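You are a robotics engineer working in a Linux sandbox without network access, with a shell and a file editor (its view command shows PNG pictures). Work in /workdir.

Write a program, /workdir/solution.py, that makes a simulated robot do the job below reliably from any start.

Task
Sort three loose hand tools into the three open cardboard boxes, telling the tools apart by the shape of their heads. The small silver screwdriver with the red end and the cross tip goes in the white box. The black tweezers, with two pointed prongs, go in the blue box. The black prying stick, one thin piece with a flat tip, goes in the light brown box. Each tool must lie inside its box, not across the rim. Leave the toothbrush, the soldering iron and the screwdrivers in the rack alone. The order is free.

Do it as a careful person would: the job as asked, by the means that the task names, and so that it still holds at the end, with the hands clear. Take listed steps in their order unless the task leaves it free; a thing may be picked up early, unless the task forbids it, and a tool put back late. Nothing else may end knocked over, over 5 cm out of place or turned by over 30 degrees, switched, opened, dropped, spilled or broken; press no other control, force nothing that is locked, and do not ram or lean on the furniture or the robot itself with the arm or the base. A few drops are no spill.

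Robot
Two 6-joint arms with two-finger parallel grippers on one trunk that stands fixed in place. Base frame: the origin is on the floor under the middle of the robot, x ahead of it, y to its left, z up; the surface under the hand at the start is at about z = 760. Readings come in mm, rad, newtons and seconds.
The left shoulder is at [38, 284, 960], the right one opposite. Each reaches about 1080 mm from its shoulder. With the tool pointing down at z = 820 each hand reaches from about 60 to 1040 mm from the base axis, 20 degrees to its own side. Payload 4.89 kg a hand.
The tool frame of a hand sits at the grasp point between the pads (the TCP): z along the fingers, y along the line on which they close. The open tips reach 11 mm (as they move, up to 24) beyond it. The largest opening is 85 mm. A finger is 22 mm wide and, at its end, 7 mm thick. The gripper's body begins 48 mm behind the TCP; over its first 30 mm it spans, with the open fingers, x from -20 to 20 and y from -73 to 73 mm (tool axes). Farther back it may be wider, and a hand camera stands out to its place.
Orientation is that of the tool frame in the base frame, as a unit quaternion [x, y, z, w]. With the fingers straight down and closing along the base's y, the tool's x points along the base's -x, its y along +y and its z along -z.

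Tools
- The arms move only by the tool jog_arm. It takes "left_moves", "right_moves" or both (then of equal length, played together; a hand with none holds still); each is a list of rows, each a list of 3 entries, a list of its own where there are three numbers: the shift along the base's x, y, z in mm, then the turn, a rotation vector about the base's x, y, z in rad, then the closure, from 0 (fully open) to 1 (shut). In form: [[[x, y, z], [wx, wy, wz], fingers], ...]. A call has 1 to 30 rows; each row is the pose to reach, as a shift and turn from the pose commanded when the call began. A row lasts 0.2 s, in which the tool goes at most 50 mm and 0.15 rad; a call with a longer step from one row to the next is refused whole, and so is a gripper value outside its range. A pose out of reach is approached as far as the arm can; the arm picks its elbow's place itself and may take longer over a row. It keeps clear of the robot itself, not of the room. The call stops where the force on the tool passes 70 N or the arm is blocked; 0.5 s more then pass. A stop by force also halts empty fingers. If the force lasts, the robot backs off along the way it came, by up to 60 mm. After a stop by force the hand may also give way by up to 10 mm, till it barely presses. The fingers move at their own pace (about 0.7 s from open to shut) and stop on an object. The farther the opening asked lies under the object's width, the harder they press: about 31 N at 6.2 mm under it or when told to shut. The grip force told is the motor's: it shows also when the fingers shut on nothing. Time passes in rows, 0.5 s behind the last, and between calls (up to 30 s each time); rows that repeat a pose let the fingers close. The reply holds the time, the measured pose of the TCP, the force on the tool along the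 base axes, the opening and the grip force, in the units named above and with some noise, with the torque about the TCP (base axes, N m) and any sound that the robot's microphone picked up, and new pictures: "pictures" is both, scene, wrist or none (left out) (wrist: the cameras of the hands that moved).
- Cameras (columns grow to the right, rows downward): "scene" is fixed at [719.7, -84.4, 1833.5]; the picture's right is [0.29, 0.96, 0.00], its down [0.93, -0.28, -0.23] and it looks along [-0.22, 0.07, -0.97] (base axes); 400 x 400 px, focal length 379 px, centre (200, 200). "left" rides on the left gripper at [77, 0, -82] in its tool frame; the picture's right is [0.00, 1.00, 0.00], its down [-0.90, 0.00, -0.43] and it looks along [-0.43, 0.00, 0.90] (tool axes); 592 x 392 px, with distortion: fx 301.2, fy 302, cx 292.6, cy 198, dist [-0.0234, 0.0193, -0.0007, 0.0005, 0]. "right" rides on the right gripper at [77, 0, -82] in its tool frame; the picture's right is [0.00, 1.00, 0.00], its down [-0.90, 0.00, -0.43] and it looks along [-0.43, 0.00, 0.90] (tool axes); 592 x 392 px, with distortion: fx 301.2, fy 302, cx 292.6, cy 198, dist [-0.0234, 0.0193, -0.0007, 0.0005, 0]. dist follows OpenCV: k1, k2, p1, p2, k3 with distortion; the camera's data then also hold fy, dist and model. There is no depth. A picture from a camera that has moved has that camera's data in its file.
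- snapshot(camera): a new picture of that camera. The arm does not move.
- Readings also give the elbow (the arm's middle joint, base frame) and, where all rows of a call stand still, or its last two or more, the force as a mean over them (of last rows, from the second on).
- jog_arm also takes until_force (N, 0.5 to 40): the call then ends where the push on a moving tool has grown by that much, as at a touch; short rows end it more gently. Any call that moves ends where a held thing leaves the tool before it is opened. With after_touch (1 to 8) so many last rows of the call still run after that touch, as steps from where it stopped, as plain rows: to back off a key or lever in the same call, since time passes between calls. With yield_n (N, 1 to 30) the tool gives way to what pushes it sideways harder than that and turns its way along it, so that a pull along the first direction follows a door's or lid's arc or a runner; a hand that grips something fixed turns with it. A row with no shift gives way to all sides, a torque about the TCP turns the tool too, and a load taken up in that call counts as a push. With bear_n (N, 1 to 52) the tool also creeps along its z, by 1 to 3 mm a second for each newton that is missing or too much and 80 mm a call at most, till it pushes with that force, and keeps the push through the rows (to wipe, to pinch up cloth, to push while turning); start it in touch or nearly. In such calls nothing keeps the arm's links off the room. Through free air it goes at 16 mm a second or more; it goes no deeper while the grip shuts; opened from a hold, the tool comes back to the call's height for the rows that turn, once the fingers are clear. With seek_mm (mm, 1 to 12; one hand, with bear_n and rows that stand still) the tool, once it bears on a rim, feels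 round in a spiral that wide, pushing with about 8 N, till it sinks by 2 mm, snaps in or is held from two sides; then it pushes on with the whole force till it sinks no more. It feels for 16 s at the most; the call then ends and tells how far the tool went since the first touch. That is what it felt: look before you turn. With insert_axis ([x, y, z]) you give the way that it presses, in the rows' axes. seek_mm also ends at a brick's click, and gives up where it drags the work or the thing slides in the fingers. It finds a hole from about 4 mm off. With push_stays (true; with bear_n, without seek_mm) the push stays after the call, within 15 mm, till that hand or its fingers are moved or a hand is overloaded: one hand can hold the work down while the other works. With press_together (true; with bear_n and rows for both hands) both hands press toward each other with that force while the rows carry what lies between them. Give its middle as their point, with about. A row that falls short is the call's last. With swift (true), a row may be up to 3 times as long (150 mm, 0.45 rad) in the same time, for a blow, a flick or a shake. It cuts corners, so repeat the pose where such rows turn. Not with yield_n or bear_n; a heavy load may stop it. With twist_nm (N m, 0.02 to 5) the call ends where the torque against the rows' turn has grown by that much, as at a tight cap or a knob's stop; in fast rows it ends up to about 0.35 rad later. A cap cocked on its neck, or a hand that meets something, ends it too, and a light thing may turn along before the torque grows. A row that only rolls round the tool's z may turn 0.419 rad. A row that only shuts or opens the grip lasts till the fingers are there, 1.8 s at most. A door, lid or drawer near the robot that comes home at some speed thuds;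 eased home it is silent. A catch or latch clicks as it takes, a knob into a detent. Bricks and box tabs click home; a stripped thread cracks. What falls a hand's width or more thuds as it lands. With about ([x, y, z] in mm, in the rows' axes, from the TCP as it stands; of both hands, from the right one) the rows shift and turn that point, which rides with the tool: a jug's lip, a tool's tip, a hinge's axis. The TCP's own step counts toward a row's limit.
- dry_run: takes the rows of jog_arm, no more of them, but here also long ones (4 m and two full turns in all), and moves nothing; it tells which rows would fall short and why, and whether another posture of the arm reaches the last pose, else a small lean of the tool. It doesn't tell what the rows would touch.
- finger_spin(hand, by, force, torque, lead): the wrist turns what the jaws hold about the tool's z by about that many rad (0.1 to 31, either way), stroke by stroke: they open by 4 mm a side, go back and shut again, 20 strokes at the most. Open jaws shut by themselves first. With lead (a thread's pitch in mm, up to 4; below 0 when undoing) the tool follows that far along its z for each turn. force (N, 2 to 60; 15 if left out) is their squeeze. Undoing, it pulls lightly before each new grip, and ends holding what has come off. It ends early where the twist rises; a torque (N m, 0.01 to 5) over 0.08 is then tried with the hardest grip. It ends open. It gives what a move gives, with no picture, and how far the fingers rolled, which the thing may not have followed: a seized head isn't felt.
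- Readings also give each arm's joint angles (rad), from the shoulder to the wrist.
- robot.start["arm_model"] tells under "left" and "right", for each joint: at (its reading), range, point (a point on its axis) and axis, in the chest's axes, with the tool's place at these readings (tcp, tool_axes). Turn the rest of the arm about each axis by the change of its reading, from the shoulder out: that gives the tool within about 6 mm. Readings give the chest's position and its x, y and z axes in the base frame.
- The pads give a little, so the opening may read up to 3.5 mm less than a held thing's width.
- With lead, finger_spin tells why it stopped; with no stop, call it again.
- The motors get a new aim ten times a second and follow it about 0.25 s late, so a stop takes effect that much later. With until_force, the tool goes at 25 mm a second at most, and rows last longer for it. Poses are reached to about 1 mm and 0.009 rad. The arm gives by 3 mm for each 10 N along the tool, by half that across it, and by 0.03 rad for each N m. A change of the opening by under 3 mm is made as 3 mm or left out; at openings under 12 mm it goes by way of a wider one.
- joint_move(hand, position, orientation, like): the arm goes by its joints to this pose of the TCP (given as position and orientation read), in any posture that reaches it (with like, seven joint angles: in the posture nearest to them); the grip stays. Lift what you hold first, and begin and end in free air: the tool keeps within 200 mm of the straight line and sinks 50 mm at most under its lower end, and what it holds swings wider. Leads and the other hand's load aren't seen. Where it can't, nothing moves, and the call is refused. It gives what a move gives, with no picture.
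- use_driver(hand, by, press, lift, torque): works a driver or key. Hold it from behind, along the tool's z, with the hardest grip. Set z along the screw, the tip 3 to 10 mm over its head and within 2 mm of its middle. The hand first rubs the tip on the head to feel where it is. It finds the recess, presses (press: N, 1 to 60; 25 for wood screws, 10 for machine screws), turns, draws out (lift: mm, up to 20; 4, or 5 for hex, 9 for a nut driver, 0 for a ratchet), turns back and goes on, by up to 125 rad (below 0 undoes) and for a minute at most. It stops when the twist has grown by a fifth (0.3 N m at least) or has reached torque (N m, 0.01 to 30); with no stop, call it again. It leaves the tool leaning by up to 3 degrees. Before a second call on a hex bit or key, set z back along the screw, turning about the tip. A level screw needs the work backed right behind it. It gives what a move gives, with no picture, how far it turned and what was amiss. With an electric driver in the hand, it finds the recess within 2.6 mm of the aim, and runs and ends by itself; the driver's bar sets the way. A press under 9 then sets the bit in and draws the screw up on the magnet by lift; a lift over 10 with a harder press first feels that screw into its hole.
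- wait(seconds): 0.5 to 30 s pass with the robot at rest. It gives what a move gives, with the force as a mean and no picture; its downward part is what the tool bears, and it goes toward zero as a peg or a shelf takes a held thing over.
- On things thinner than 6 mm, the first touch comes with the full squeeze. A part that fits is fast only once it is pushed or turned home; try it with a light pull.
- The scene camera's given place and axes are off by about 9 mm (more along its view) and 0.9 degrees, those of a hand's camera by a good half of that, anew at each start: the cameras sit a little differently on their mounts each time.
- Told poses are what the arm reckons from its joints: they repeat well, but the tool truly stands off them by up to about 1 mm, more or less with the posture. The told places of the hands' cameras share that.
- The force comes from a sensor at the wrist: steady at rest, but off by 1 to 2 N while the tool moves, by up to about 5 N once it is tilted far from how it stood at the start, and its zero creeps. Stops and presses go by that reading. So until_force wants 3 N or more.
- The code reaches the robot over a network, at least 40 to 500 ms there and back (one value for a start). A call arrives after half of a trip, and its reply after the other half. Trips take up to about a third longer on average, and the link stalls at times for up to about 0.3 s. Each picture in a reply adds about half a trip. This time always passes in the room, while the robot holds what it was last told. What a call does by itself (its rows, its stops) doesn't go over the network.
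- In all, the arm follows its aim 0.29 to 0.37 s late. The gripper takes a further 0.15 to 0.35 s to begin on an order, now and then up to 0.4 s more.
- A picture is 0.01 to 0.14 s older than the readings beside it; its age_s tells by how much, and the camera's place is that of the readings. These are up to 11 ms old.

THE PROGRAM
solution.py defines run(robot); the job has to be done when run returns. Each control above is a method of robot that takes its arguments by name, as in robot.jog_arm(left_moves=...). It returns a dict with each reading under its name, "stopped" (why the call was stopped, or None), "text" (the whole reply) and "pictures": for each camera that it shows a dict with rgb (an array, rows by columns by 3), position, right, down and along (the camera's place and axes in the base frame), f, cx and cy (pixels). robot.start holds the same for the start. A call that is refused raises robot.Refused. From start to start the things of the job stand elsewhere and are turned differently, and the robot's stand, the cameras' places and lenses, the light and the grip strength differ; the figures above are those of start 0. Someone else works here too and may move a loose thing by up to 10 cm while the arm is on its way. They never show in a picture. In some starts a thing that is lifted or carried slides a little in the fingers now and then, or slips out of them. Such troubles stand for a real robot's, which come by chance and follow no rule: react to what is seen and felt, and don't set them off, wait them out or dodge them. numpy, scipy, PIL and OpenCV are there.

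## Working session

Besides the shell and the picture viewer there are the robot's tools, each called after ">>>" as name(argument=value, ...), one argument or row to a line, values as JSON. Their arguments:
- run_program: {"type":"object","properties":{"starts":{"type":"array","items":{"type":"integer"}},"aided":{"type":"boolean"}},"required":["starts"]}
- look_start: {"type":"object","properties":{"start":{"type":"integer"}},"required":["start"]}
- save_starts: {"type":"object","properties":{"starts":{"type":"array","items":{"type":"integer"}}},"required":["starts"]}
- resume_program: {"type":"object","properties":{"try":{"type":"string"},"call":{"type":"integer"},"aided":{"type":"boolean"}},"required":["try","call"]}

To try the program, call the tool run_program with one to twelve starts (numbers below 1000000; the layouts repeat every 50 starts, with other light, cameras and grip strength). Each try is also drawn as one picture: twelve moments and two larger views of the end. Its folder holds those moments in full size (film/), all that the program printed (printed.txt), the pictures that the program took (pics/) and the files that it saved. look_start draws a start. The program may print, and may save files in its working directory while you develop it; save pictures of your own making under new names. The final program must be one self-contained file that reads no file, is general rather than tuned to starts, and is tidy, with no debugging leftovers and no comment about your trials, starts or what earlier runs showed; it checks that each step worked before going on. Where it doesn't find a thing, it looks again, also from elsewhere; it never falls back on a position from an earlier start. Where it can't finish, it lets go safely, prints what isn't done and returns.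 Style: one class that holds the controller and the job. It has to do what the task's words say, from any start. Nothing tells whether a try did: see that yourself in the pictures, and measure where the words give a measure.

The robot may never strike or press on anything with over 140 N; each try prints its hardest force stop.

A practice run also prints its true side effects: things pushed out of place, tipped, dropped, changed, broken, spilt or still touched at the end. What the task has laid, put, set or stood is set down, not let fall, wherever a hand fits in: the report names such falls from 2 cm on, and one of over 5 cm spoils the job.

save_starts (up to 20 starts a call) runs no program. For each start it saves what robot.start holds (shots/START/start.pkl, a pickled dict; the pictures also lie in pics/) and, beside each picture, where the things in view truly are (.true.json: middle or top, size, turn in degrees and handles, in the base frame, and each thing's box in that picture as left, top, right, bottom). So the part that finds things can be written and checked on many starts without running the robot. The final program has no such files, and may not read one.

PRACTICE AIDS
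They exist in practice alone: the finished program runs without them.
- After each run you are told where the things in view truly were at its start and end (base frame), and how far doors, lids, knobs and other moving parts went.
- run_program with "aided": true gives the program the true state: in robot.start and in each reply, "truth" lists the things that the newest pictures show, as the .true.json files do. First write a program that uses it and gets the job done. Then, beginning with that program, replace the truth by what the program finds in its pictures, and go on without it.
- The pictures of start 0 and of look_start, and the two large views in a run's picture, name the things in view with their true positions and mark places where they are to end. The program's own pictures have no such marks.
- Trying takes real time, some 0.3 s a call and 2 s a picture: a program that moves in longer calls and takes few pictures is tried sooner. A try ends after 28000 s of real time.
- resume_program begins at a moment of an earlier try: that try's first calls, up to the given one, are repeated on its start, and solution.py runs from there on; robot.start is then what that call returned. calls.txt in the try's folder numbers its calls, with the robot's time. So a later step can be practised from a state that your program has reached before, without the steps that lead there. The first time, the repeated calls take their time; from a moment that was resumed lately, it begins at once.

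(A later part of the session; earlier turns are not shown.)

```bash
cd /workdir && ls runs/ && ls runs/005_start6 && cut -c1-220 runs/005_start6/trace.txt | head -150
```

```text
003_start0
004_start1
004_start10
004_start11
004_start4
004_start6
004_start9
005_start0
005_start11
005_start6
calls.txt
film
film.png
log.pkl
pics
printed.txt
solution.py
trace.txt
  #1 survey left 2.0 [559.5, 360.4, 1080.1] w 85.2 pic 
  #2 survey left 5.0 [600.6, 309.7, 999.9] w 85.2 pic 
  #3 survey left 8.9 [600.0, 409.8, 999.9] w 85.2 pic 
  calibrate [left] -> True
  calibrate [right] -> True
  find_tools [[619.5,360.4],[170,330]] -> [<kind=stick centre=[713.9,543.5] angle=1.50 score=1.28 whole=True debug=[131.5,-0.68,-0.80,7.00,0.09,3.61,0.86,0.14]>,<kind=tweezers centre=[573.7,230.4] angle=5.84 score=1.53 w
  find_tools [[660.6,309.7],[170,330]] -> [<kind=stick centre=[714.2,542.1] angle=1.50 score=1.39 whole=True debug=[130.5,-0.72,-0.77,6.50,0.04,3.64,0.90,0.09]>,<kind=tweezers centre=[574.9,229.8] angle=5.84 score=1.48 w
  find_tools [[660.0,409.8],[170,330]] -> [<kind=stick centre=[713.8,543.2] angle=1.50 score=1.43 whole=True debug=[134.5,-0.50,-0.72,7.00,0.10,3.49,1.03,0.13]>,<kind=tweezers centre=[575.8,229.9] angle=5.83 score=1.57 w
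  find_tools [[619.8,-279.9],[170,330]] -> [<kind=screwdriver angle=3.18 score=0.90 centre=[624.0,-390.5] whole=True>]
  find_tools [[659.6,-329.7],[170,330]] -> [<kind=screwdriver angle=3.19 score=0.90 centre=[624.0,-391.3] whole=True>]
  find_tools [[660.5,-230.3],[170,330]] -> [<kind=screwdriver angle=3.17 score=0.87 centre=[623.6,-390.0] whole=True>]
  survey [] -> None
     blue <centre=[638.3,-100.9] angle=0.00 seen=1.00 score=0.90 debug=[0.98,0.91,0.00]>
     brown <centre=[591.6,74.0] angle=0.52 seen=0.95 score=0.94 debug=[1.00,1.00,0.00]>
     white <centre=[610.5,-235.6] angle=0.05 seen=1.00 score=0.99 debug=[1.00,0.99,0.00]>
     tweezers <kind=tweezers centre=[573.7,230.4] angle=5.84 score=1.53 whole=True debug=[108.5,0.20,-0.76,8.00,0.18,3.30,1.02,0.39]>
     screwdriver <kind=screwdriver angle=3.18 score=0.90 centre=[624.0,-390.5] whole=True>
     stick <kind=stick centre=[713.8,543.2] angle=1.50 score=1.43 whole=True debug=[134.5,-0.50,-0.72,7.00,0.10,3.49,1.03,0.13]>
     left [0.29,3.36,9.5,-0.01,0.00,0.01]
     right [1.08,-3.91,13.5,-0.01,-0.00,-0.02]
  #4 park left 16.8 [559.9, 400.7, 1079.7] w 85.2  
  #5 inspect right 19.4 [623.7, -391.1, 935.0] w 85.2 pic 
       truth cross screwdriver [624.0, -392.0, 766.0] 90.0 91 [758.0, 775.0]
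  find_tools [[623.7,-391.1],[110,110]] -> [<kind=screwdriver angle=3.19 score=0.90 centre=[623.4,-392.2] whole=True>]
  see_box [white] -> <centre=[609.8,-234.8] angle=0.03 seen=0.97 score=0.84 debug=[0.97,0.89,0.00]>
  plan_grasp [] -> <place=[637.4,-391.6] along=-14.0 spare=41.8 free_side=0.00 opening=28.5 merit=10.9>
  #6 pick right 25.5 [623.6, -391.1, 832.2] w 30.0 pic 
       truth cross screwdriver [624.0, -392.0, 766.0] 90.0 91 [758.0, 775.0]
  find_tools [[623.6,-391.1],[15,15]] -> [<kind=screwdriver angle=3.19 score=0.90 centre=[624.1,-392.2] whole=True>]
  plan_grasp [] -> <place=[637.4,-391.5] along=-14.0 spare=41.8 free_side=0.00 opening=28.5 merit=10.9>
  #7 pick right 27.7 [637.1, -391.8, 827.0] w 30.0  
  #8 pick right 30.9 [637.6, -391.9, 783.6] w 30.0  (right hand): the force on the tool changed by as mu
  #9 pick right 32.2 [637.4, -391.9, 784.5] w 30.0  
  #10 set_fingers right 34.2 [637.5, -391.7, 784.4] w 12.4  
  #11 pick right 36.1 [637.6, -391.5, 827.2] w 12.4  
  pick [right,screwdriver] -> <place=[637.4,-391.5] along=-14.0 spare=41.8 free_side=0.00 opening=28.5 merit=10.9 heading=0.05 offset=-14.0>
  #12 carry right 37.5 [610.2, -391.8, 827.2] w 12.4  
  #13 carry right 40.2 [584.2, -235.4, 826.5] w 12.4 pic 
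       truth cross screwdriver [570.0, -236.0, 808.0] 88.0 91 [800.0, 817.0]
  see_box [white] -> <centre=[609.8,-234.8] angle=0.03 seen=0.97 score=0.84 debug=[0.97,0.89,0.00]>
  held_offset [0.03,screwdriver] -> -11.2
  #14 carry right 42.0 [620.9, -234.8, 827.1] w 12.4 pic 
       truth cross screwdriver [607.0, -235.0, 809.0] 90.0 90 [801.0, 817.0]
  #15 deliver right 45.2 [621.3, -234.5, 788.3] w 12.4 pic (right hand): the force on the tool changed by as mu
       truth cross screwdriver [608.0, -235.0, 770.0] 88.0 91 [762.0, 779.0]
  over_box [white] -> True
  #16 set_fingers right 47.8 [621.2, -234.5, 788.3] w 22.8  
  #17 rise right 50.0 [620.6, -234.3, 935.2] w 22.8  
  #18 inspect right 52.0 [610.8, -234.8, 935.7] w 85.2 pic 
       truth cross screwdriver [608.0, -235.0, 770.0] 89.0 91 [762.0, 779.0]
  find_tools [[610.8,-234.8],[110,110]] -> [<kind=screwdriver angle=3.19 score=0.50 centre=[609.2,-235.6] whole=True>,<kind=tweezers centre=[549.6,-99.8] angle=4.67 score=0.78 whole=True debug=[111.0,0.09,-0.95,4.50,-0.0
  see_box [blue] -> <centre=[639.3,-101.9] angle=0.00 seen=0.92 score=0.87 debug=[0.99,0.95,0.00]>
  see_box [white] -> <centre=[610.3,-234.8] angle=0.05 seen=1.00 score=0.91 debug=[0.98,0.94,0.01]>
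  sort [screwdriver] -> 1
  #19 park right 54.6 [559.6, -400.0, 1079.3] w 85.2  
  #20 inspect left 57.2 [573.1, 230.4, 935.2] w 85.2 pic 
       truth tweezers [580.0, 229.0, 763.0] -25.0 0 [760.0, 767.0]
  find_tools [[573.1,230.4],[110,110]] -> [<kind=tweezers centre=[574.9,229.6] angle=5.83 score=1.54 whole=True debug=[110.5,0.33,-0.81,7.50,0.25,2.89,1.17,0.16]>]
  see_box [brown] -> <centre=[591.6,74.0] angle=0.52 seen=0.84 score=0.82 debug=[1.00,0.98,0.00]>
  plan_grasp [] -> <place=[574.9,229.6] along=0.00 spare=43.5 free_side=0.00 opening=25.0 merit=11.0>
  #21 pick left 63.4 [575.2, 229.7, 832.0] w 30.0 pic 
       truth tweezers [580.0, 229.0, 763.0] -25.0 0 [760.0, 767.0]
  find_tools [[575.2,229.7],[15,15]] -> [<kind=tweezers centre=[577.7,228.6] angle=5.84 score=1.81 whole=True debug=[116.0,0.61,-0.73,6.50,0.24,2.89,1.09,0.23]>]
  plan_grasp [] -> <place=[575.1,229.9] along=0.00 spare=43.5 free_side=0.00 opening=25.0 merit=11.0>
  #22 pick left 65.3 [575.1, 229.5, 827.2] w 25.2  
  #23 pick left 68.5 [575.3, 230.2, 783.8] w 25.2  (left hand): the force on the tool changed by as muc
  #24 pick left 69.8 [575.5, 230.0, 784.6] w 25.2  
  #25 set_fingers left 71.9 [575.5, 230.1, 784.4] w 4.0   heard: click
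  #26 pick left 73.7 [575.3, 230.2, 827.1] w 4.0  
  pick [left,tweezers] -> <place=[575.1,229.9] along=0.00 spare=43.5 free_side=0.00 opening=25.0 merit=11.0 heading=-0.44 offset=-0.00>
  #27 carry left 77.8 [614.2, -102.3, 826.8] w 4.0 pic 
       truth tweezers [619.0, -103.0, 806.0] -2.0 0 [803.0, 809.0]
  see_box [blue] -> <centre=[639.3,-101.9] angle=0.00 seen=0.92 score=0.87 debug=[0.99,0.95,0.00]>
  held_offset [0.00,tweezers] -> 1.50
  #28 carry left 79.3 [637.5, -101.3, 827.3] w 4.0 pic 
       truth tweezers [643.0, -102.0, 807.0] -2.0 0 [803.0, 810.0]
  #29 deliver left 82.6 [637.9, -101.6, 788.5] w 4.0 pic (left hand): the force on the tool changed by as muc
       truth tweezers [643.0, -102.0, 767.0] -2.0 0 [764.0, 771.0]
  over_box [blue] -> True
  #30 set_fingers left 84.7 [638.7, -102.4, 789.5] w 20.0  
  #31 rise left 87.2 [638.4, -102.2, 934.6] w 20.0  
  #32 park left 90.8 [559.3, 400.0, 1080.2] w 84.8  
  #33 inspect right 93.8 [638.9, -101.8, 935.1] w 85.2 pic 
       truth tweezers [644.0, -101.0, 767.0] 0.0 0 [764.0, 771.0]
  find_tools [[638.9,-101.8],[110,110]] -> [<kind=screwdriver angle=3.17 score=0.51 centre=[608.8,-235.3] whole=True>,<kind=tweezers centre=[642.1,-103.4] angle=-0.01 score=1.84 whole=True debug=[114.5,0.44,-0.94,6.50,-0
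  see_box [blue] -> <centre=[639.6,-100.5] angle=0.00 seen=1.00 score=0.96 debug=[0.98,0.98,0.00]>
  see_box [brown] -> None
  see_box [white] -> <centre=[610.2,-233.7] angle=0.05 seen=0.89 score=0.81 debug=[0.95,0.97,0.00]>
  sort [tweezers] -> 1
  #34 park right 96.8 [560.0, -400.5, 1080.1] w 85.2  
  #35 inspect left 100.7 [713.8, 543.4, 934.6] w 84.8 pic 
       truth nylon spudger [716.0, 544.0, 762.0] 86.0 0 [760.0, 765.0]
  find_tools [[713.8,543.4],[110,110]] -> [<kind=stick centre=[714.5,544.1] angle=1.50 score=1.26 whole=True debug=[135.5,-0.66,-0.94,6.50,0.00,3.57,0.73,0.09]>]
  plan_grasp [] -> <place=[714.5,544.1] along=0.00 spare=45.0 free_side=0.00 opening=22.0 merit=11.0>
  #36 pick left 106.8 [714.7, 544.1, 832.3] w 30.4 pic 
       truth nylon spudger [716.0, 544.0, 762.0] 86.0 0 [760.0, 765.0]
  find_tools [[714.7,544.1],[15,15]] -> [<kind=stick centre=[714.2,542.6] angle=1.50 score=1.36 whole=True debug=[134.5,-0.74,-0.87,6.50,-0.00,3.41,0.84,0.34]>]
  plan_grasp [] -> <place=[714.3,544.1] along=0.00 spare=45.0 free_side=0.00 opening=22.0 merit=11.0>
  #37 pick left 108.6 [714.5, 544.0, 827.4] w 22.4  
  #38 pick left 111.8 [714.8, 544.5, 784.2] w 22.4  (left hand): the force on the tool changed by as muc
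  #39 pick left 113.0 [714.8, 544.4, 784.2] w 22.4  
  #40 set_fingers left 115.1 [714.6, 544.4, 784.9] w 6.0  
  #41 pick left 116.8 [714.2, 544.2, 826.9] w 0.0  left hand): the held thing left the tool; the comman
  pick [left,stick] -> None
  #42 rise left 118.9 [714.2, 544.0, 934.6] w 0.0  
  #43 inspect left 121.1 [714.4, 544.0, 935.6] w 84.8 pic 
       truth nylon spudger [715.0, 544.0, 762.0] 86.0 0 [760.0, 765.0]
  find_tools [[714.4,544.0],[110,110]] -> [<kind=stick centre=[713.2,544.1] angle=1.50 score=1.25 whole=True debug=[135.5,-0.66,-0.93,6.50,0.01,3.60,0.72,0.09]>]
  plan_grasp [] -> <place=[713.2,544.1] along=0.00 spare=45.0 free_side=0.00 opening=22.0 merit=11.0>
  #44 pick left 127.5 [713.5, 544.4, 832.3] w 29.6 pic 
       truth nylon spudger [715.0, 544.0, 762.0] 86.0 0 [760.0, 765.0]
  find_tools [[713.5,544.4],[15,15]] -> [<kind=stick centre=[712.5,542.7] angle=1.50 score=1.32 whole=True debug=[134.5,-0.73,-0.88,6.50,0.01,3.50,0.82,0.28]>]
  plan_grasp [] -> <place=[712.6,544.2] along=0.00 spare=45.0 free_side=0.00 opening=22.0 merit=11.0>
  #45 pick left 129.3 [712.0, 544.1, 826.8] w 21.6  
  #46 pick left 132.5 [712.7, 544.5, 783.9] w 21.6  (left hand): the force on the tool changed by as muc
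  #47 pick left 133.8 [712.8, 544.4, 784.8] w 21.6  
  #48 set_fingers left 135.9 [712.8, 544.5, 784.7] w 6.0  
  #49 pick left 137.7 [712.6, 544.5, 826.6] w 6.0  
  pick [left,stick] -> <place=[712.6,544.2] along=0.00 spare=45.0 free_side=0.00 opening=22.0 merit=11.0 heading=1.50 offset=-0.00>
  #50 carry left 139.8 [609.9, 544.3, 827.5] w 6.0  
  #51 carry left 145.0 [569.7, 61.4, 826.4] w 6.0 pic 
       truth nylon spudger [570.0, 61.0, 804.0] 29.0 1 [801.0, 807.0]
  see_box [brown] -> <centre=[591.6,74.0] angle=0.52 seen=0.84 score=0.82 debug=[1.00,0.98,0.00]>
  held_offset [0.52,stick] -> -1.00
  #52 carry left 146.7 [593.4, 74.6, 827.5] w 6.0 pic 
       truth nylon spudger [594.0, 74.0, 805.0] 29.0 1 [802.0, 808.0]
  #53 deliver left 149.9 [593.0, 74.4, 789.2] w 6.0 pic (left hand): the force on the tool changed by as muc
       truth nylon spudger [593.0, 75.0, 767.0] 29.0 0 [764.0, 770.0]
  over_box [brown] -> True
  #54 set_fingers left 152.1 [593.0, 74.7, 790.2] w 20.0  
  #55 rise left 154.4 [592.6, 74.8, 935.5] w 20.0  
  #56 inspect left 156.4 [591.6, 73.6, 934.3] w 85.2 pic 
       truth nylon spudger [593.0, 74.0, 766.0] 30.0 0 [764.0, 769.0]
  find_tools [[591.6,73.6],[110,110]] -> [<kind=stick centre=[593.3,75.7] angle=0.51 score=1.58 whole=True debug=[136.5,-0.82,-0.84,5.50,0.00,3.67,1.02,0.06]>,<kind=tweezers centre=[643.1,-102.9] angle=-0.01 score=2.07 w
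  see_box [blue] -> None
  see_box [brown] -> <centre=[591.7,73.5] angle=0.51 seen=1.00 score=0.89 debug=[0.93,0.96,0.00]>
  sort [stick] -> 2
  #57 park left 159.6 [559.4, 400.7, 1080.3] w 85.2  
  #58 inspect right 162.3 [609.0, -235.3, 935.1] w 85.2 pic 
       truth cross screwdriver [608.0, -235.0, 770.0] 89.0 91 [762.0, 779.0]
  find_tools [[609.0,-235.3],[110,110]] -> [<kind=screwdriver angle=3.19 score=0.50 centre=[609.2,-235.6] whole=True>,<kind=tweezers centre=[642.5,-102.6] angle=0.01 score=2.06 whole=True debug=[116.5,0.68,-0.80,8.00,-0.
  see_box [blue] -> <centre=[640.1,-102.8] angle=0.00 seen=0.90 score=0.78 debug=[0.95,0.91,0.00]>
  see_box [white] -> <centre=[610.3,-235.1] angle=0.05 seen=1.00 score=0.94 debug=[0.98,0.96,0.00]>
  sort [screwdriver] -> 0
  #59 inspect right 164.8 [642.7, -102.7, 934.8] w 85.2 pic 
       truth tweezers [644.0, -101.0, 767.0] 0.0 0 [764.0, 771.0]
  find_tools [[642.7,-102.7],[110,110]] -> [<kind=screwdriver angle=3.16 score=0.52 centre=[609.0,-235.0] whole=True>,<kind=tweezers centre=[642.4,-102.9] angle=-0.01 score=1.80 whole=True debug=[115.5,0.77,-0.92,6.50,-0
  see_box [blue] -> <centre=[639.5,-100.2] angle=0.00 seen=1.00 score=0.98 debug=[0.99,1.00,0.00]>
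  see_box [brown] -> None
  see_box [white] -> <centre=[610.3,-233.5] angle=0.05 seen=0.86 score=0.83 debug=[0.97,0.99,0.00]>
```

>>> run_program(
  starts=[1,4,10,16,17,18,19,9],
  aided=true,
)

```text
start 1: the program ran to its end; ended at 149 s after 54 calls; force stops 0; side effects: none; picture: runs/006_start1/film.png
truly, at the start (base frame, mm): cross screwdriver middle [674.0, -392.0, 766.0], turned 90.0 degrees; display box middle [636.0, -270.0, 772.0], turned -19.0 degrees; tweezers middle [677.0, 419.0, 763.0], turned 69.0 degrees; back glass box middle [627.0, -87.0, 772.0], turned 177.0 degrees; nylon spudger middle [649.0, 233.0, 762.0], turned -76.0 degrees; glass guard box middle [690.0, 50.0, 772.0], turned -180.0 degrees; three-wing screwdriver middle [847.0, 122.0, 822.0], turned 90.0 degrees; bottle cap middle [910.0, 215.0, 872.0], turned 30.0 degrees; flat screwdriver middle [847.0, 98.0, 822.0], turned 90.0 degrees; star screwdriver middle [847.0, 74.0, 822.0], turned 90.0 degrees; bottle cap middle [940.0, 295.0, 892.0], turned 30.0 degrees; screwdriver rack middle [845.0, 85.0, 794.0], turned 90.0 degrees; alcohol refill bottle middle [910.0, 215.0, 817.0], turned 30.0 degrees; tweezers leg middle [681.0, 415.0, 763.0], turned to -0.0 degrees (shut 0.0, open 5.0); distilled water bottle middle [940.0, 295.0, 827.0], turned 30.0 degrees; soldering iron middle [855.0, 383.0, 798.0], turned 90.0 degrees
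truly, at the end (base frame, mm): cross screwdriver middle [630.0, -267.0, 770.0], turned 70.0 degrees; display box middle [636.0, -270.0, 772.0], turned -19.0 degrees; tweezers middle [626.0, -85.0, 767.0], turned -3.0 degrees; back glass box middle [627.0, -87.0, 772.0], turned 178.0 degrees; nylon spudger middle [691.0, 50.0, 766.0], turned 0.0 degrees; glass guard box middle [690.0, 50.0, 772.0], turned 180.0 degrees; soldering iron middle [855.0, 383.0, 798.0], turned 90.0 degrees; solder reel middle [860.0, -420.0, 774.0], turned 110.0 degrees; iron rest middle [855.0, 410.0, 781.0], turned 90.0 degrees; bottle cap middle [940.0, 295.0, 892.0], turned 30.0 degrees; tweezers leg middle [624.0, -89.0, 767.0], turned to -0.0 degrees (shut 0.0, open 5.0); bottle cap middle [910.0, 215.0, 872.0], turned 30.0 degrees; bit case lid middle [881.0, -315.0, 780.0], turned to -0.0 degrees (shut 0.0, open 110.0)
truly, parts that move: tweezers leg turns from 0 (shut) to 5 (open) degrees: -0 at the start, -0 to 5.1 on the way, -0 at the end; bit case lid turns from 0 (shut) to 110 (open) degrees: -0 at the start, -0 to -0 on the way, -0 at the end; soldering dial turns from 0 (shut) to 180 (open) degrees: 0 at the start, 0 to 0 on the way, 0 at the end
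sort screwdriver 1; sort tweezers 1; sort stick 1; sort screwdriver 0; sort tweezers 0; sort stick 0; Done: the screwdriver in the white box
Done: the tweezers in the blue box
Done: the stick in the brown box

start 4: the program ran to its end; ended at 161 s after 56 calls; force stops 0; side effects: none; picture: runs/006_start4/film.png
truly, at the start (base frame, mm): cross screwdriver middle [574.0, -342.0, 766.0], turned 90.0 degrees; display box middle [536.0, -231.0, 772.0], turned 6.0 degrees; tweezers middle [664.0, 273.0, 763.0], turned -24.0 degrees; back glass box middle [590.0, -50.0, 772.0], turned -180.0 degrees; nylon spudger middle [576.0, 607.0, 762.0], turned 138.0 degrees; glass guard box middle [579.0, 120.0, 772.0], turned -154.0 degrees; three-wing screwdriver middle [747.0, 172.0, 822.0], turned 90.0 degrees; flat screwdriver middle [747.0, 148.0, 822.0], turned 90.0 degrees; star screwdriver middle [747.0, 124.0, 822.0], turned 90.0 degrees; customer phone middle [785.0, -145.0, 764.0], turned 92.0 degrees; bottle cap middle [810.0, 265.0, 872.0], turned 30.0 degrees; tweezers leg middle [660.0, 270.0, 763.0], turned to -0.0 degrees (shut 0.0, open 5.0); bit case lid middle [781.0, -265.0, 780.0], turned to -0.0 degrees (shut 0.0, open 110.0); customer phone middle [782.0, -58.0, 764.0], turned 88.0 degrees; bit case middle [780.0, -265.0, 769.0], turned 90.0 degrees; screwdriver rack middle [745.0, 135.0, 794.0], turned 90.0 degrees
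truly, at the end (base frame, mm): cross screwdriver middle [529.0, -232.0, 770.0], turned 95.0 degrees; display box middle [536.0, -231.0, 772.0], turned 5.0 degrees; tweezers middle [589.0, -48.0, 767.0], turned 1.0 degrees; back glass box middle [590.0, -50.0, 772.0], turned -180.0 degrees; nylon spudger middle [583.0, 124.0, 766.0], turned -154.0 degrees; glass guard box middle [579.0, 120.0, 772.0], turned -154.0 degrees; bottle cap middle [840.0, 345.0, 892.0], turned 30.0 degrees; soldering iron middle [755.0, 433.0, 798.0], turned 90.0 degrees; bottle cap middle [810.0, 265.0, 872.0], turned 30.0 degrees; solder reel middle [760.0, -370.0, 774.0], turned 110.0 degrees; iron rest middle [755.0, 460.0, 781.0], turned 90.0 degrees; three-wing screwdriver middle [747.0, 172.0, 822.0], turned 90.0 degrees; distilled water bottle middle [840.0, 345.0, 827.0], turned 30.0 degrees; alcohol refill bottle middle [810.0, 265.0, 817.0], turned 30.0 degrees; bit case lid middle [781.0, -265.0, 780.0], turned to -0.0 degrees (shut 0.0, open 110.0); flat screwdriver middle [747.0, 148.0, 822.0], turned 90.0 degrees
truly, parts that move: tweezers leg turns from 0 (shut) to 5 (open) degrees: -0 at the start, -0 to 5.2 on the way, -0 at the end; bit case lid turns from 0 (shut) to 110 (open) degrees: -0 at the start, -0 to -0 on the way, -0 at the end; soldering dial turns from 0 (shut) to 180 (open) degrees: 0 at the start, 0 to 0 on the way, 0 at the end
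sort screwdriver 1; sort tweezers 2; sort stick 1; sort screwdriver 0; sort tweezers 0; sort stick 0; Done: the screwdriver in the white box
Done: the tweezers in the blue box
Done: the stick in the brown box

start 10: the program ran to its end; ended at 171 s after 57 calls; force stops 0; side effects: none; picture: runs/006_start10/film.png
truly, at the start (base frame, mm): cross screwdriver middle [674.0, -392.0, 766.0], turned 90.0 degrees; display box middle [690.0, -250.0, 772.0], turned -180.0 degrees; tweezers middle [766.0, 255.0, 763.0], turned -1.0 degrees; back glass box middle [690.0, -100.0, 772.0], turned -180.0 degrees; nylon spudger middle [621.0, 337.0, 762.0], turned 96.0 degrees; glass guard box middle [649.0, 93.0, 772.0], turned -94.0 degrees; bit case lid middle [882.0, -315.0, 780.0], turned to -0.0 degrees (shut 0.0, open 110.0); solder reel middle [860.0, -420.0, 774.0], turned 110.0 degrees; bit case middle [880.0, -315.0, 769.0], turned 90.0 degrees; jar lid middle [975.0, -290.0, 832.0], turned 100.0 degrees; customer phone middle [885.0, -195.0, 764.0], turned 92.0 degrees; waste solvent jar middle [975.0, -290.0, 797.0], turned 100.0 degrees; tweezers leg middle [763.0, 251.0, 763.0], turned to -0.0 degrees (shut 0.0, open 5.0); three-wing screwdriver middle [847.0, 122.0, 822.0], turned 90.0 degrees; flat screwdriver middle [847.0, 98.0, 822.0], turned 90.0 degrees; spout cap middle [1005.0, -180.0, 867.0], turned 90.0 degrees
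truly, at the end (base frame, mm): cross screwdriver middle [682.0, -249.0, 770.0], turned 88.0 degrees; display box middle [690.0, -250.0, 772.0], turned -180.0 degrees; tweezers middle [692.0, -98.0, 767.0], turned -1.0 degrees; back glass box middle [690.0, -100.0, 772.0], turned -180.0 degrees; nylon spudger middle [653.0, 88.0, 766.0], turned 86.0 degrees; glass guard box middle [649.0, 93.0, 772.0], turned -94.0 degrees; soldering iron middle [855.0, 383.0, 798.0], turned 90.0 degrees; solder reel middle [860.0, -420.0, 774.0], turned 110.0 degrees; iron rest middle [855.0, 410.0, 781.0], turned 90.0 degrees; bottle cap middle [940.0, 295.0, 892.0], turned 30.0 degrees; bottle cap middle [910.0, 215.0, 872.0], turned 30.0 degrees; bit case lid middle [882.0, -315.0, 780.0], turned to -0.0 degrees (shut 0.0, open 110.0)
truly, parts that move: bit case lid turns from 0 (shut) to 110 (open) degrees: -0 at the start, -0 to -0 on the way, -0 at the end; tweezers leg turns from 0 (shut) to 5 (open) degrees: -0 at the start, -0 to 5.1 on the way, -0 at the end; soldering dial turns from 0 (shut) to 180 (open) degrees: 0 at the start, 0 to 0 on the way, 0 at the end; bottle side slides from 0 (shut) to 5 (open) mm: -0 at the start, -0 to -0 on the way, -0 at the end
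sort screwdriver 1; sort tweezers 2; sort stick 1; sort screwdriver 0; sort tweezers 0; sort stick 0; Done: the screwdriver in the white box
Done: the tweezers in the blue box
Done: the stick in the brown box

start 16: the program ran to its end; ended at 134 s after 52 calls; force stops 0; side effects: none; picture: runs/006_start16/film.png
truly, at the start (base frame, mm): cross screwdriver middle [574.0, -342.0, 766.0], turned 90.0 degrees; display box middle [579.0, -177.0, 772.0], turned -171.0 degrees; tweezers middle [505.0, 321.0, 763.0], turned 152.0 degrees; back glass box middle [590.0, -50.0, 772.0], turned -180.0 degrees; nylon spudger middle [720.0, 277.0, 762.0], turned 67.0 degrees; glass guard box middle [517.0, 117.0, 772.0], turned 73.0 degrees; three-wing screwdriver middle [747.0, 172.0, 822.0], turned 90.0 degrees; flat screwdriver middle [747.0, 148.0, 822.0], turned 90.0 degrees; star screwdriver middle [747.0, 124.0, 822.0], turned 90.0 degrees; bottle cap middle [810.0, 265.0, 872.0], turned 30.0 degrees; screwdriver rack middle [745.0, 135.0, 794.0], turned 90.0 degrees; bottle cap middle [840.0, 345.0, 892.0], turned 30.0 degrees; tweezers leg middle [509.0, 324.0, 763.0], turned to -0.0 degrees (shut 0.0, open 5.0); alcohol refill bottle middle [810.0, 265.0, 817.0], turned 30.0 degrees; bit case lid middle [781.0, -265.0, 780.0], turned to -0.0 degrees (shut 0.0, open 110.0); distilled water bottle middle [840.0, 345.0, 827.0], turned 30.0 degrees
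truly, at the end (base frame, mm): cross screwdriver middle [575.0, -173.0, 770.0], turned -70.0 degrees; display box middle [579.0, -177.0, 772.0], turned -171.0 degrees; tweezers middle [591.0, -50.0, 767.0], turned 178.0 degrees; back glass box middle [590.0, -50.0, 772.0], turned 180.0 degrees; nylon spudger middle [518.0, 119.0, 766.0], turned 73.0 degrees; glass guard box middle [517.0, 117.0, 772.0], turned 73.0 degrees; bottle cap middle [840.0, 345.0, 892.0], turned 30.0 degrees; soldering iron middle [755.0, 433.0, 798.0], turned 90.0 degrees; bottle cap middle [810.0, 265.0, 872.0], turned 30.0 degrees; solder reel middle [760.0, -370.0, 774.0], turned 110.0 degrees; iron rest middle [755.0, 460.0, 781.0], turned 90.0 degrees; three-wing screwdriver middle [747.0, 172.0, 822.0], turned 90.0 degrees; distilled water bottle middle [840.0, 345.0, 827.0], turned 30.0 degrees; alcohol refill bottle middle [810.0, 265.0, 817.0], turned 30.0 degrees; flat screwdriver middle [747.0, 148.0, 822.0], turned 90.0 degrees; bit case lid middle [781.0, -265.0, 780.0], turned to -0.0 degrees (shut 0.0, open 110.0)
truly, parts that move: tweezers leg turns from 0 (shut) to 5 (open) degrees: -0 at the start, -0 to 5.2 on the way, -0 at the end; bit case lid turns from 0 (shut) to 110 (open) degrees: -0 at the start, -0 to -0 on the way, -0 at the end
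sort screwdriver 1; sort tweezers 1; sort stick 1; sort screwdriver 0; sort tweezers 0; sort stick 0; Done: the screwdriver in the white box
Done: the tweezers in the blue box
Done: the stick in the brown box

start 17: the program ran to its end; ended at 150 s after 51 calls; force stops 0; side effects: none; picture: runs/006_start17/film.png
truly, at the start (base frame, mm): cross screwdriver middle [674.0, -392.0, 766.0], turned 90.0 degrees; display box middle [624.0, -222.0, 772.0], turned 174.0 degrees; tweezers middle [652.0, 403.0, 763.0], turned 41.0 degrees; back glass box middle [690.0, -100.0, 772.0], turned -180.0 degrees; nylon spudger middle [753.0, 415.0, 762.0], turned -86.0 degrees; glass guard box middle [698.0, 62.0, 772.0], turned 153.0 degrees; solder reel middle [860.0, -420.0, 774.0], turned 110.0 degrees; bit case lid middle [882.0, -315.0, 780.0], turned to -0.0 degrees (shut 0.0, open 110.0); bit case middle [880.0, -315.0, 769.0], turned 90.0 degrees; tweezers leg middle [653.0, 397.0, 763.0], turned to -0.0 degrees (shut 0.0, open 5.0); jar lid middle [975.0, -290.0, 832.0], turned 100.0 degrees; three-wing screwdriver middle [847.0, 122.0, 822.0], turned 90.0 degrees; bottle cap middle [910.0, 215.0, 872.0], turned 30.0 degrees; customer phone middle [885.0, -195.0, 764.0], turned 92.0 degrees; flat screwdriver middle [847.0, 98.0, 822.0], turned 90.0 degrees; bottle cap middle [940.0, 295.0, 892.0], turned 30.0 degrees
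truly, at the end (base frame, mm): cross screwdriver middle [618.0, -223.0, 770.0], turned -93.0 degrees; display box middle [624.0, -222.0, 772.0], turned 174.0 degrees; tweezers middle [693.0, -99.0, 767.0], turned 1.0 degrees; back glass box middle [690.0, -100.0, 772.0], turned -180.0 degrees; nylon spudger middle [699.0, 62.0, 766.0], turned -27.0 degrees; glass guard box middle [698.0, 62.0, 772.0], turned 153.0 degrees; soldering iron middle [855.0, 383.0, 798.0], turned 90.0 degrees; solder reel middle [860.0, -420.0, 774.0], turned 110.0 degrees; iron rest middle [855.0, 410.0, 781.0], turned 90.0 degrees; bottle cap middle [940.0, 295.0, 892.0], turned 30.0 degrees; bottle cap middle [910.0, 215.0, 872.0], turned 30.0 degrees; bit case lid middle [882.0, -315.0, 780.0], turned to -0.0 degrees (shut 0.0, open 110.0); tweezers leg middle [690.0, -104.0, 767.0], turned to -0.0 degrees (shut 0.0, open 5.0)
truly, parts that move: bit case lid turns from 0 (shut) to 110 (open) degrees: -0 at the start, -0 to -0 on the way, -0 at the end; tweezers leg turns from 0 (shut) to 5 (open) degrees: -0 at the start, -0 to 5.1 on the way, -0 at the end; soldering dial turns from 0 (shut) to 180 (open) degrees: 0 at the start, 0 to 0 on the way, 0 at the end
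sort screwdriver 1; sort tweezers 1; sort stick 1; sort screwdriver 0; sort tweezers 0; sort stick 0; Done: the screwdriver in the white box
Done: the tweezers in the blue box
Done: the stick in the brown box

start 18: the program ran to its end; ended at 154 s after 55 calls; force stops 0; side effects: none; picture: runs/006_start18/film.png
truly, at the start (base frame, mm): cross screwdriver middle [574.0, -392.0, 766.0], turned 90.0 degrees; display box middle [583.0, -271.0, 772.0], turned -152.0 degrees; tweezers middle [559.0, 127.0, 763.0], turned 0.0 degrees; back glass box middle [590.0, -100.0, 772.0], turned -180.0 degrees; nylon spudger middle [650.0, 496.0, 762.0], turned 101.0 degrees; glass guard box middle [590.0, 50.0, 772.0], turned -180.0 degrees; bottle cap middle [840.0, 295.0, 892.0], turned 30.0 degrees; bottle cap middle [810.0, 215.0, 872.0], turned 30.0 degrees; jar lid middle [875.0, -290.0, 832.0], turned 100.0 degrees; bit case lid middle [782.0, -315.0, 780.0], turned to -0.0 degrees (shut 0.0, open 110.0); bit case middle [780.0, -315.0, 769.0], turned 90.0 degrees; three-wing screwdriver middle [747.0, 122.0, 822.0], turned 90.0 degrees; alcohol refill bottle middle [810.0, 215.0, 817.0], turned 30.0 degrees; distilled water bottle middle [840.0, 295.0, 827.0], turned 30.0 degrees; flat screwdriver middle [747.0, 98.0, 822.0], turned 90.0 degrees; spout cap middle [905.0, -180.0, 867.0], turned 90.0 degrees
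truly, at the end (base frame, mm): cross screwdriver middle [577.0, -273.0, 770.0], turned 116.0 degrees; display box middle [583.0, -271.0, 772.0], turned -152.0 degrees; tweezers middle [589.0, -98.0, 767.0], turned 1.0 degrees; back glass box middle [590.0, -100.0, 772.0], turned -180.0 degrees; nylon spudger middle [595.0, 51.0, 766.0], turned -180.0 degrees; glass guard box middle [590.0, 50.0, 772.0], turned -180.0 degrees; soldering iron middle [755.0, 383.0, 798.0], turned 90.0 degrees; bottle cap middle [840.0, 295.0, 892.0], turned 30.0 degrees; solder reel middle [760.0, -420.0, 774.0], turned 110.0 degrees; iron rest middle [755.0, 410.0, 781.0], turned 90.0 degrees; bottle cap middle [810.0, 215.0, 872.0], turned 30.0 degrees; bit case lid middle [782.0, -315.0, 780.0], turned to -0.0 degrees (shut 0.0, open 110.0); soldering dial middle [847.0, 501.0, 844.0], turned to 0.0 degrees (shut 0.0, open 180.0); bit case middle [780.0, -315.0, 769.0], turned 90.0 degrees; distilled water bottle middle [840.0, 295.0, 827.0], turned 30.0 degrees; three-wing screwdriver middle [747.0, 122.0, 822.0], turned 90.0 degrees
truly, parts that move: bit case lid turns from 0 (shut) to 110 (open) degrees: -0 at the start, -0 to -0 on the way, -0 at the end; tweezers leg turns from 0 (shut) to 5 (open) degrees: -0 at the start, -0 to 5.2 on the way, -0 at the end; soldering dial turns from 0 (shut) to 180 (open) degrees: 0 at the start, 0 to 0 on the way, 0 at the end
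sort screwdriver 1; sort tweezers 1; sort stick 2; sort screwdriver 0; sort tweezers 0; sort stick 0; Done: the screwdriver in the white box
Done: the tweezers in the blue box
Done: the stick in the brown box

start 19: the program ran to its end; ended at 152 s after 53 calls; force stops 0; side effects: none; picture: runs/006_start19/film.png
truly, at the start (base frame, mm): cross screwdriver middle [624.0, -392.0, 766.0], turned 90.0 degrees; display box middle [640.0, -250.0, 772.0], turned -180.0 degrees; tweezers middle [583.0, 252.0, 763.0], turned 109.0 degrees; back glass box middle [640.0, -136.0, 772.0], turned -1.0 degrees; nylon spudger middle [731.0, 164.0, 762.0], turned 177.0 degrees; glass guard box middle [640.0, 50.0, 772.0], turned -180.0 degrees; bit case lid middle [831.0, -315.0, 780.0], turned to -0.0 degrees (shut 0.0, open 110.0); bit case middle [830.0, -315.0, 769.0], turned 90.0 degrees; solder reel middle [810.0, -420.0, 774.0], turned 110.0 degrees; customer phone middle [835.0, -195.0, 764.0], turned 92.0 degrees; flat screwdriver middle [797.0, 98.0, 822.0], turned 90.0 degrees; three-wing screwdriver middle [797.0, 122.0, 822.0], turned 90.0 degrees; star screwdriver middle [797.0, 74.0, 822.0], turned 90.0 degrees; jar lid middle [925.0, -290.0, 832.0], turned 100.0 degrees; tweezers leg middle [588.0, 251.0, 763.0], turned to -0.0 degrees (shut 0.0, open 5.0); customer phone middle [832.0, -108.0, 764.0], turned 88.0 degrees
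truly, at the end (base frame, mm): cross screwdriver middle [632.0, -247.0, 770.0], turned 89.0 degrees; display box middle [640.0, -250.0, 772.0], turned -180.0 degrees; tweezers middle [638.0, -137.0, 767.0], turned 179.0 degrees; back glass box middle [640.0, -136.0, 772.0], turned -1.0 degrees; nylon spudger middle [641.0, 51.0, 766.0], turned 180.0 degrees; glass guard box middle [640.0, 50.0, 772.0], turned 180.0 degrees; soldering iron middle [805.0, 383.0, 798.0], turned 90.0 degrees; solder reel middle [810.0, -420.0, 774.0], turned 110.0 degrees; iron rest middle [805.0, 410.0, 781.0], turned 90.0 degrees; bottle cap middle [860.0, 215.0, 872.0], turned 30.0 degrees; bit case lid middle [831.0, -315.0, 780.0], turned to -0.0 degrees (shut 0.0, open 110.0); tweezers leg middle [640.0, -133.0, 767.0], turned to -0.0 degrees (shut 0.0, open 5.0); bit case middle [830.0, -315.0, 769.0], turned 90.0 degrees; distilled water bottle middle [890.0, 295.0, 827.0], turned 30.0 degrees; three-wing screwdriver middle [797.0, 122.0, 822.0], turned 90.0 degrees; alcohol refill bottle middle [860.0, 215.0, 817.0], turned 30.0 degrees
truly, parts that move: bit case lid turns from 0 (shut) to 110 (open) degrees: -0 at the start, -0 to -0 on the way, -0 at the end; tweezers leg turns from 0 (shut) to 5 (open) degrees: -0 at the start, -0 to 5.2 on the way, -0 at the end; soldering dial turns from 0 (shut) to 180 (open) degrees: 0 at the start, 0 to 0 on the way, 0 at the end; bottle side slides from 0 (shut) to 5 (open) mm: -0 at the start, -0 to -0 on the way, -0 at the end
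sort screwdriver 1; sort tweezers 1; sort stick 1; sort screwdriver 0; sort tweezers 0; sort stick 0; Done: the screwdriver in the white box
Done: the tweezers in the blue box
Done: the stick in the brown box

start 9: the program ran to its end; ended at 149 s after 51 calls; force stops 0; side effects: none; picture: runs/006_start9/film.png
truly, at the start (base frame, mm): cross screwdriver middle [674.0, -342.0, 766.0], turned 90.0 degrees; display box middle [630.0, -174.0, 772.0], turned -177.0 degrees; tweezers middle [673.0, 310.0, 763.0], turned 10.0 degrees; back glass box middle [690.0, -50.0, 772.0], turned -180.0 degrees; nylon spudger middle [701.0, 245.0, 762.0], turned -1.0 degrees; glass guard box middle [683.0, 133.0, 772.0], turned -17.0 degrees; three-wing screwdriver middle [847.0, 172.0, 822.0], turned 90.0 degrees; flat screwdriver middle [847.0, 148.0, 822.0], turned 90.0 degrees; star screwdriver middle [847.0, 124.0, 822.0], turned 90.0 degrees; bottle cap middle [910.0, 265.0, 872.0], turned 30.0 degrees; tweezers leg middle [671.0, 305.0, 763.0], turned to -0.0 degrees (shut 0.0, open 5.0); screwdriver rack middle [845.0, 135.0, 794.0], turned 90.0 degrees; bottle cap middle [940.0, 345.0, 892.0], turned 30.0 degrees; alcohol refill bottle middle [910.0, 265.0, 817.0], turned 30.0 degrees; distilled water bottle middle [940.0, 345.0, 827.0], turned 30.0 degrees; soldering iron middle [855.0, 433.0, 798.0], turned 90.0 degrees
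truly, at the end (base frame, mm): cross screwdriver middle [624.0, -172.0, 770.0], turned 91.0 degrees; display box middle [630.0, -174.0, 772.0], turned -177.0 degrees; tweezers middle [694.0, -48.0, 767.0], turned 0.0 degrees; back glass box middle [690.0, -50.0, 772.0], turned -180.0 degrees; nylon spudger middle [685.0, 132.0, 766.0], turned -16.0 degrees; glass guard box middle [683.0, 133.0, 772.0], turned -17.0 degrees; soldering iron middle [855.0, 433.0, 798.0], turned 90.0 degrees; bottle cap middle [940.0, 345.0, 892.0], turned 30.0 degrees; bottle cap middle [910.0, 265.0, 872.0], turned 30.0 degrees; solder reel middle [860.0, -370.0, 774.0], turned 110.0 degrees; iron rest middle [855.0, 460.0, 781.0], turned 90.0 degrees; three-wing screwdriver middle [847.0, 172.0, 822.0], turned 90.0 degrees
truly, parts that move: tweezers leg turns from 0 (shut) to 5 (open) degrees: -0 at the start, -0 to 5.1 on the way, -0 at the end; bit case lid turns from 0 (shut) to 110 (open) degrees: -0 at the start, -0 to -0 on the way, -0 at the end
sort screwdriver 1; sort tweezers 1; sort stick 1; sort screwdriver 0; sort tweezers 0; sort stick 0; Done: the screwdriver in the white box
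Done: the tweezers in the blue box
Done: the stick in the brown box
```

```bash
cd /workdir && cat > dev/tr.sh <<'E'
#!/bin/bash
# tr.sh dir from to : compact trace
awk -v a=$2 -v b=$3 '/^  #/{n=substr($1,2)+0} n>=a&&n<=b' $1/trace.txt | sed -e 's/ debug=\[[^]]*\]//g' -e 's/the force on the tool changed by as mu.*/TOUCH/' -e 's/kind=//g' -e 's/ whole=True//g' | cut -c1-${4:-200}
E
chmod +x dev/tr.sh; dev/tr.sh runs/006_start4 19 30; echo; dev/tr.sh runs/006_start10 19 32; echo;  dev/tr.sh runs/006_start18 33 43
```

```text
  #19 park right 54.4 [559.1, -399.4, 1080.3] w 84.8  
  #20 inspect left 56.8 [661.3, 273.4, 934.9] w 85.2 pic 
       truth tweezers [664.0, 273.0, 763.0] -24.0 0 [760.0, 767.0]
  find_tools [[661.3,273.4],[110,110]] -> [<tweezers centre=[662.0,273.2] angle=5.86 score=1.39>]
  see_box [brown] -> <centre=[582.2,120.3] angle=0.46 seen=0.81 score=0.81>
  plan_grasp [] -> <place=[662.0,273.2] along=0.00 spare=43.5 free_side=0.00 opening=25.0 merit=11.0>
  #21 pick left 63.0 [661.7, 273.3, 832.3] w 29.6 pic 
       truth tweezers [628.0, 360.0, 763.0] -64.0 0 [760.0, 767.0]
  find_tools [[661.7,273.3],[15,15]] -> []
  pick [left,tweezers] -> None
  #22 rise left 65.2 [661.8, 273.4, 935.0] w 29.6  
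  #23 inspect left 67.2 [662.3, 272.9, 934.7] w 85.2 pic 
       truth tweezers [628.0, 360.0, 763.0] -64.0 0 [760.0, 767.0]
  find_tools [[662.3,272.9],[110,110]] -> [<tweezers centre=[629.9,354.9] angle=5.17 score=1.57 whole=False>]
  #24 inspect left 70.2 [629.6, 354.5, 935.2] w 85.2 pic 
       truth tweezers [628.0, 360.0, 763.0] -64.0 0 [760.0, 767.0]
  find_tools [[629.6,354.5],[110,110]] -> [<tweezers centre=[626.5,361.9] angle=5.17 score=1.52>]
  plan_grasp [] -> <place=[626.5,361.9] along=0.00 spare=43.5 free_side=0.00 opening=25.0 merit=11.0>
  #25 pick left 76.5 [626.4, 362.5, 831.6] w 29.6 pic 
       truth tweezers [628.0, 360.0, 763.0] -64.0 0 [760.0, 767.0]
  find_tools [[626.4,362.5],[15,15]] -> [<tweezers centre=[626.3,360.2] angle=5.18 score=1.53>]
  plan_grasp [] -> <place=[625.6,361.5] along=0.00 spare=43.5 free_side=0.00 opening=25.0 merit=11.0>
  #26 pick left 78.3 [625.5, 361.6, 827.6] w 24.8  
  #27 pick left 81.6 [626.5, 362.0, 784.0] w 24.8  (left hand): TOUCH
  #28 pick left 82.9 [625.6, 361.2, 785.0] w 24.8  
  #29 set_fingers left 85.0 [625.6, 361.2, 785.0] w 3.6   heard: click
  #30 pick left 86.8 [625.6, 361.2, 826.9] w 3.6  
  pick [left,tweezers] -> <place=[625.6,361.5] along=0.00 spare=43.5 free_side=0.00 opening=25.0 merit=11.0 heading=-1.10 offset=-0.00>

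  #19 inspect left 56.5 [763.7, 254.0, 934.4] w 85.2 pic 
       truth tweezers [766.0, 255.0, 763.0] -1.0 0 [760.0, 767.0]
  find_tools [[763.7,254.0],[110,110]] -> [<tweezers centre=[764.4,252.4] angle=-0.00 score=1.29>]
  plan_grasp [] -> <place=[764.4,252.4] along=0.00 spare=43.5 free_side=0.00 opening=25.0 merit=11.0>
  #20 pick left 62.6 [764.1, 252.7, 832.8] w 30.5 pic 
       truth tweezers [730.0, 328.0, 763.0] -69.0 0 [760.0, 767.0]
  find_tools [[764.1,252.7],[15,15]] -> [<tweezers centre=[727.4,327.8] angle=5.09 score=1.88>]
  pick [left,tweezers] -> None
  #21 rise left 64.9 [764.0, 252.5, 934.4] w 30.5  
  #22 inspect left 67.0 [764.1, 252.4, 935.2] w 85.2 pic 
       truth tweezers [730.0, 328.0, 763.0] -69.0 0 [760.0, 767.0]
  find_tools [[764.1,252.4],[110,110]] -> [<tweezers centre=[727.0,328.7] angle=5.09 score=1.62>]
  #23 inspect left 70.6 [727.5, 328.4, 935.4] w 85.2 pic 
       truth tweezers [730.0, 328.0, 763.0] -69.0 0 [760.0, 767.0]
       truth nylon spudger [621.0, 337.0, 762.0] 96.0 0 [760.0, 765.0]
  find_tools [[727.5,328.4],[110,110]] -> [<stick centre=[621.3,335.4] angle=1.67 score=1.27 whole=False>,<tweezers centre=[726.5,330.4] angle=5.08 score=1.57>]
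  plan_grasp [] -> <place=[726.5,330.4] along=0.00 spare=43.5 free_side=0.00 opening=25.0 merit=11.0>
  #24 pick left 76.8 [726.2, 330.7, 831.9] w 30.0 pic 
       truth tweezers [730.0, 328.0, 763.0] -69.0 0 [760.0, 767.0]
       truth nylon spudger [621.0, 337.0, 762.0] 96.0 0 [760.0, 765.0]
  find_tools [[726.2,330.7],[15,15]] -> [<tweezers centre=[726.9,326.9] angle=5.10 score=1.62>]
  plan_grasp [] -> <place=[725.6,330.1] along=0.00 spare=43.5 free_side=0.00 opening=25.0 merit=11.0>
  #25 pick left 78.6 [725.5, 330.2, 826.9] w 25.2  
  #26 pick left 82.0 [725.6, 329.7, 783.4] w 25.2  (left hand): TOUCH
  #27 pick left 83.3 [725.9, 329.7, 784.2] w 25.2  
  #28 set_fingers left 85.4 [725.9, 329.7, 784.2] w 3.6   heard: click
  #29 pick left 87.3 [725.7, 329.5, 826.6] w 3.6  
  pick [left,tweezers] -> <place=[725.6,330.1] along=0.00 spare=43.5 free_side=0.00 opening=25.0 merit=11.0 heading=-1.18 offset=-0.00>
  #30 carry left 88.8 [688.3, 329.7, 827.5] w 3.6  
  #31 carry left 93.8 [662.2, -100.2, 827.0] w 3.6 pic 
       truth tweezers [666.0, -100.0, 806.0] -2.0 0 [802.0, 810.0]
  see_box [blue] -> <centre=[687.9,-100.4] angle=0.00 seen=0.98 score=0.97>
  held_offset [0.00,tweezers] -> 0.00
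  #32 carry left 95.6 [688.2, -99.8, 826.5] w 3.6 pic 
       truth tweezers [691.0, -100.0, 806.0] -3.0 0 [802.0, 809.0]

  #33 pick left 96.9 [649.5, 499.0, 832.4] w 30.4 pic 
       truth nylon spudger [639.0, 418.0, 762.0] 101.0 0 [760.0, 765.0]
  find_tools [[649.5,499.0],[15,15]] -> []
  pick [left,stick] -> None
  #34 rise left 99.0 [649.7, 499.5, 934.6] w 30.4  
  #35 inspect left 101.1 [649.4, 499.0, 935.5] w 84.8 pic 
       truth nylon spudger [639.0, 418.0, 762.0] 101.0 0 [760.0, 765.0]
  find_tools [[649.4,499.0],[110,110]] -> [<stick centre=[638.6,421.1] angle=1.76 score=1.19>]
  #36 inspect left 103.2 [639.4, 421.4, 934.7] w 84.8 pic 
       truth nylon spudger [639.0, 418.0, 762.0] 101.0 0 [760.0, 765.0]
  find_tools [[639.4,421.4],[110,110]] -> [<stick centre=[638.8,420.3] angle=1.76 score=1.22>]
  plan_grasp [] -> <place=[638.8,420.3] along=0.00 spare=45.0 free_side=0.00 opening=22.0 merit=11.0>
  #37 pick left 109.3 [638.7, 420.4, 832.3] w 30.4 pic 
       truth nylon spudger [639.0, 418.0, 762.0] 101.0 0 [760.0, 765.0]
  find_tools [[638.7,420.4],[15,15]] -> [<stick centre=[638.4,420.1] angle=1.77 score=1.33>]
  plan_grasp [] -> <place=[638.4,420.2] along=0.00 spare=45.0 free_side=0.00 opening=22.0 merit=11.0>
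  #38 pick left 111.0 [638.0, 419.9, 827.1] w 21.6  
  #39 pick left 114.3 [639.0, 420.0, 784.2] w 21.6  (left hand): TOUCH
  #40 pick left 115.5 [639.1, 420.0, 785.4] w 21.6  
  #41 set_fingers left 117.5 [639.1, 420.0, 785.4] w 6.0  
  #42 pick left 119.4 [638.7, 420.3, 826.3] w 6.0  
  pick [left,stick] -> <place=[638.4,420.2] along=0.00 spare=45.0 free_side=0.00 opening=22.0 merit=11.0 heading=-1.37 offset=0.00>
  #43 carry left 120.8 [590.7, 420.3, 827.0] w 6.0  
```

```bash
cd /workdir && ls shots/0 shots/0/pics && python3 - <<'E'
import json,glob,numpy as np
allt={}
for f in glob.glob('shots/4/pics/*.true.json'):
    d=json.load(open(f))
    for t in (d if isinstance(d,list) else d.get('things',d)):
        allt[t['name']]=t
for n,t in allt.items(): print(n,{k:v for k,v in t.items() if k in('centre','size','yaw','foot_top_z')})
E
```

```text
shots/0:
pics
start.pkl

shots/0/pics:
000_left.json
000_left.png
000_left.true.json
000_right.json
000_right.png
000_right.true.json
000_scene.json
000_scene.png
000_scene.true.json
cross screwdriver {'centre': [574.0, -342.0, 766.0], 'size': [14.0, 13.0, 112.0], 'yaw': 90.0, 'foot_top_z': [758.0, 775.0]}
display box {'centre': [536.0, -231.0, 772.0], 'size': [187.0, 97.0, 25.0], 'yaw': 6.0, 'foot_top_z': [760.0, 785.0]}
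tweezers {'centre': [664.0, 273.0, 763.0], 'size': [132.0, 8.0, 7.0], 'yaw': -24.0, 'foot_top_z': [760.0, 767.0]}
back glass box {'centre': [590.0, -50.0, 772.0], 'size': [187.0, 97.0, 25.0], 'yaw': -180.0, 'foot_top_z': [760.0, 785.0]}
nylon spudger {'centre': [576.0, 607.0, 762.0], 'size': [142.0, 6.0, 5.0], 'yaw': 138.0, 'foot_top_z': [760.0, 765.0]}
glass guard box {'centre': [579.0, 120.0, 772.0], 'size': [187.0, 97.0, 25.0], 'yaw': -154.0, 'foot_top_z': [760.0, 785.0]}
three-wing screwdriver {'centre': [747.0, 172.0, 822.0], 'size': [14.0, 13.0, 112.0], 'yaw': 90.0, 'foot_top_z': [766.0, 878.0]}
flat screwdriver {'centre': [747.0, 148.0, 822.0], 'size': [14.0, 13.0, 112.0], 'yaw': 90.0, 'foot_top_z': [766.0, 878.0]}
star screwdriver {'centre': [747.0, 124.0, 822.0], 'size': [14.0, 13.0, 112.0], 'yaw': 90.0, 'foot_top_z': [766.0, 878.0]}
customer phone {'centre': [782.0, -58.0, 764.0], 'size': [74.0, 158.0, 8.0], 'yaw': 88.0, 'foot_top_z': [760.0, 768.0]}
bottle cap {'centre': [810.0, 265.0, 872.0], 'size': [35.0, 34.0, 13.0], 'yaw': 30.0, 'foot_top_z': [865.0, 878.0]}
tweezers leg {'centre': [660.0, 270.0, 763.0]}
bit case lid {'centre': [781.0, -265.0, 780.0]}
bit case {'centre': [780.0, -265.0, 769.0], 'size': [90.0, 60.0, 18.0], 'yaw': 90.0, 'foot_top_z': [760.0, 778.0]}
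screwdriver rack {'centre': [745.0, 135.0, 794.0], 'size': [108.0, 50.0, 68.0], 'yaw': 90.0, 'foot_top_z': [760.0, 828.0]}
```

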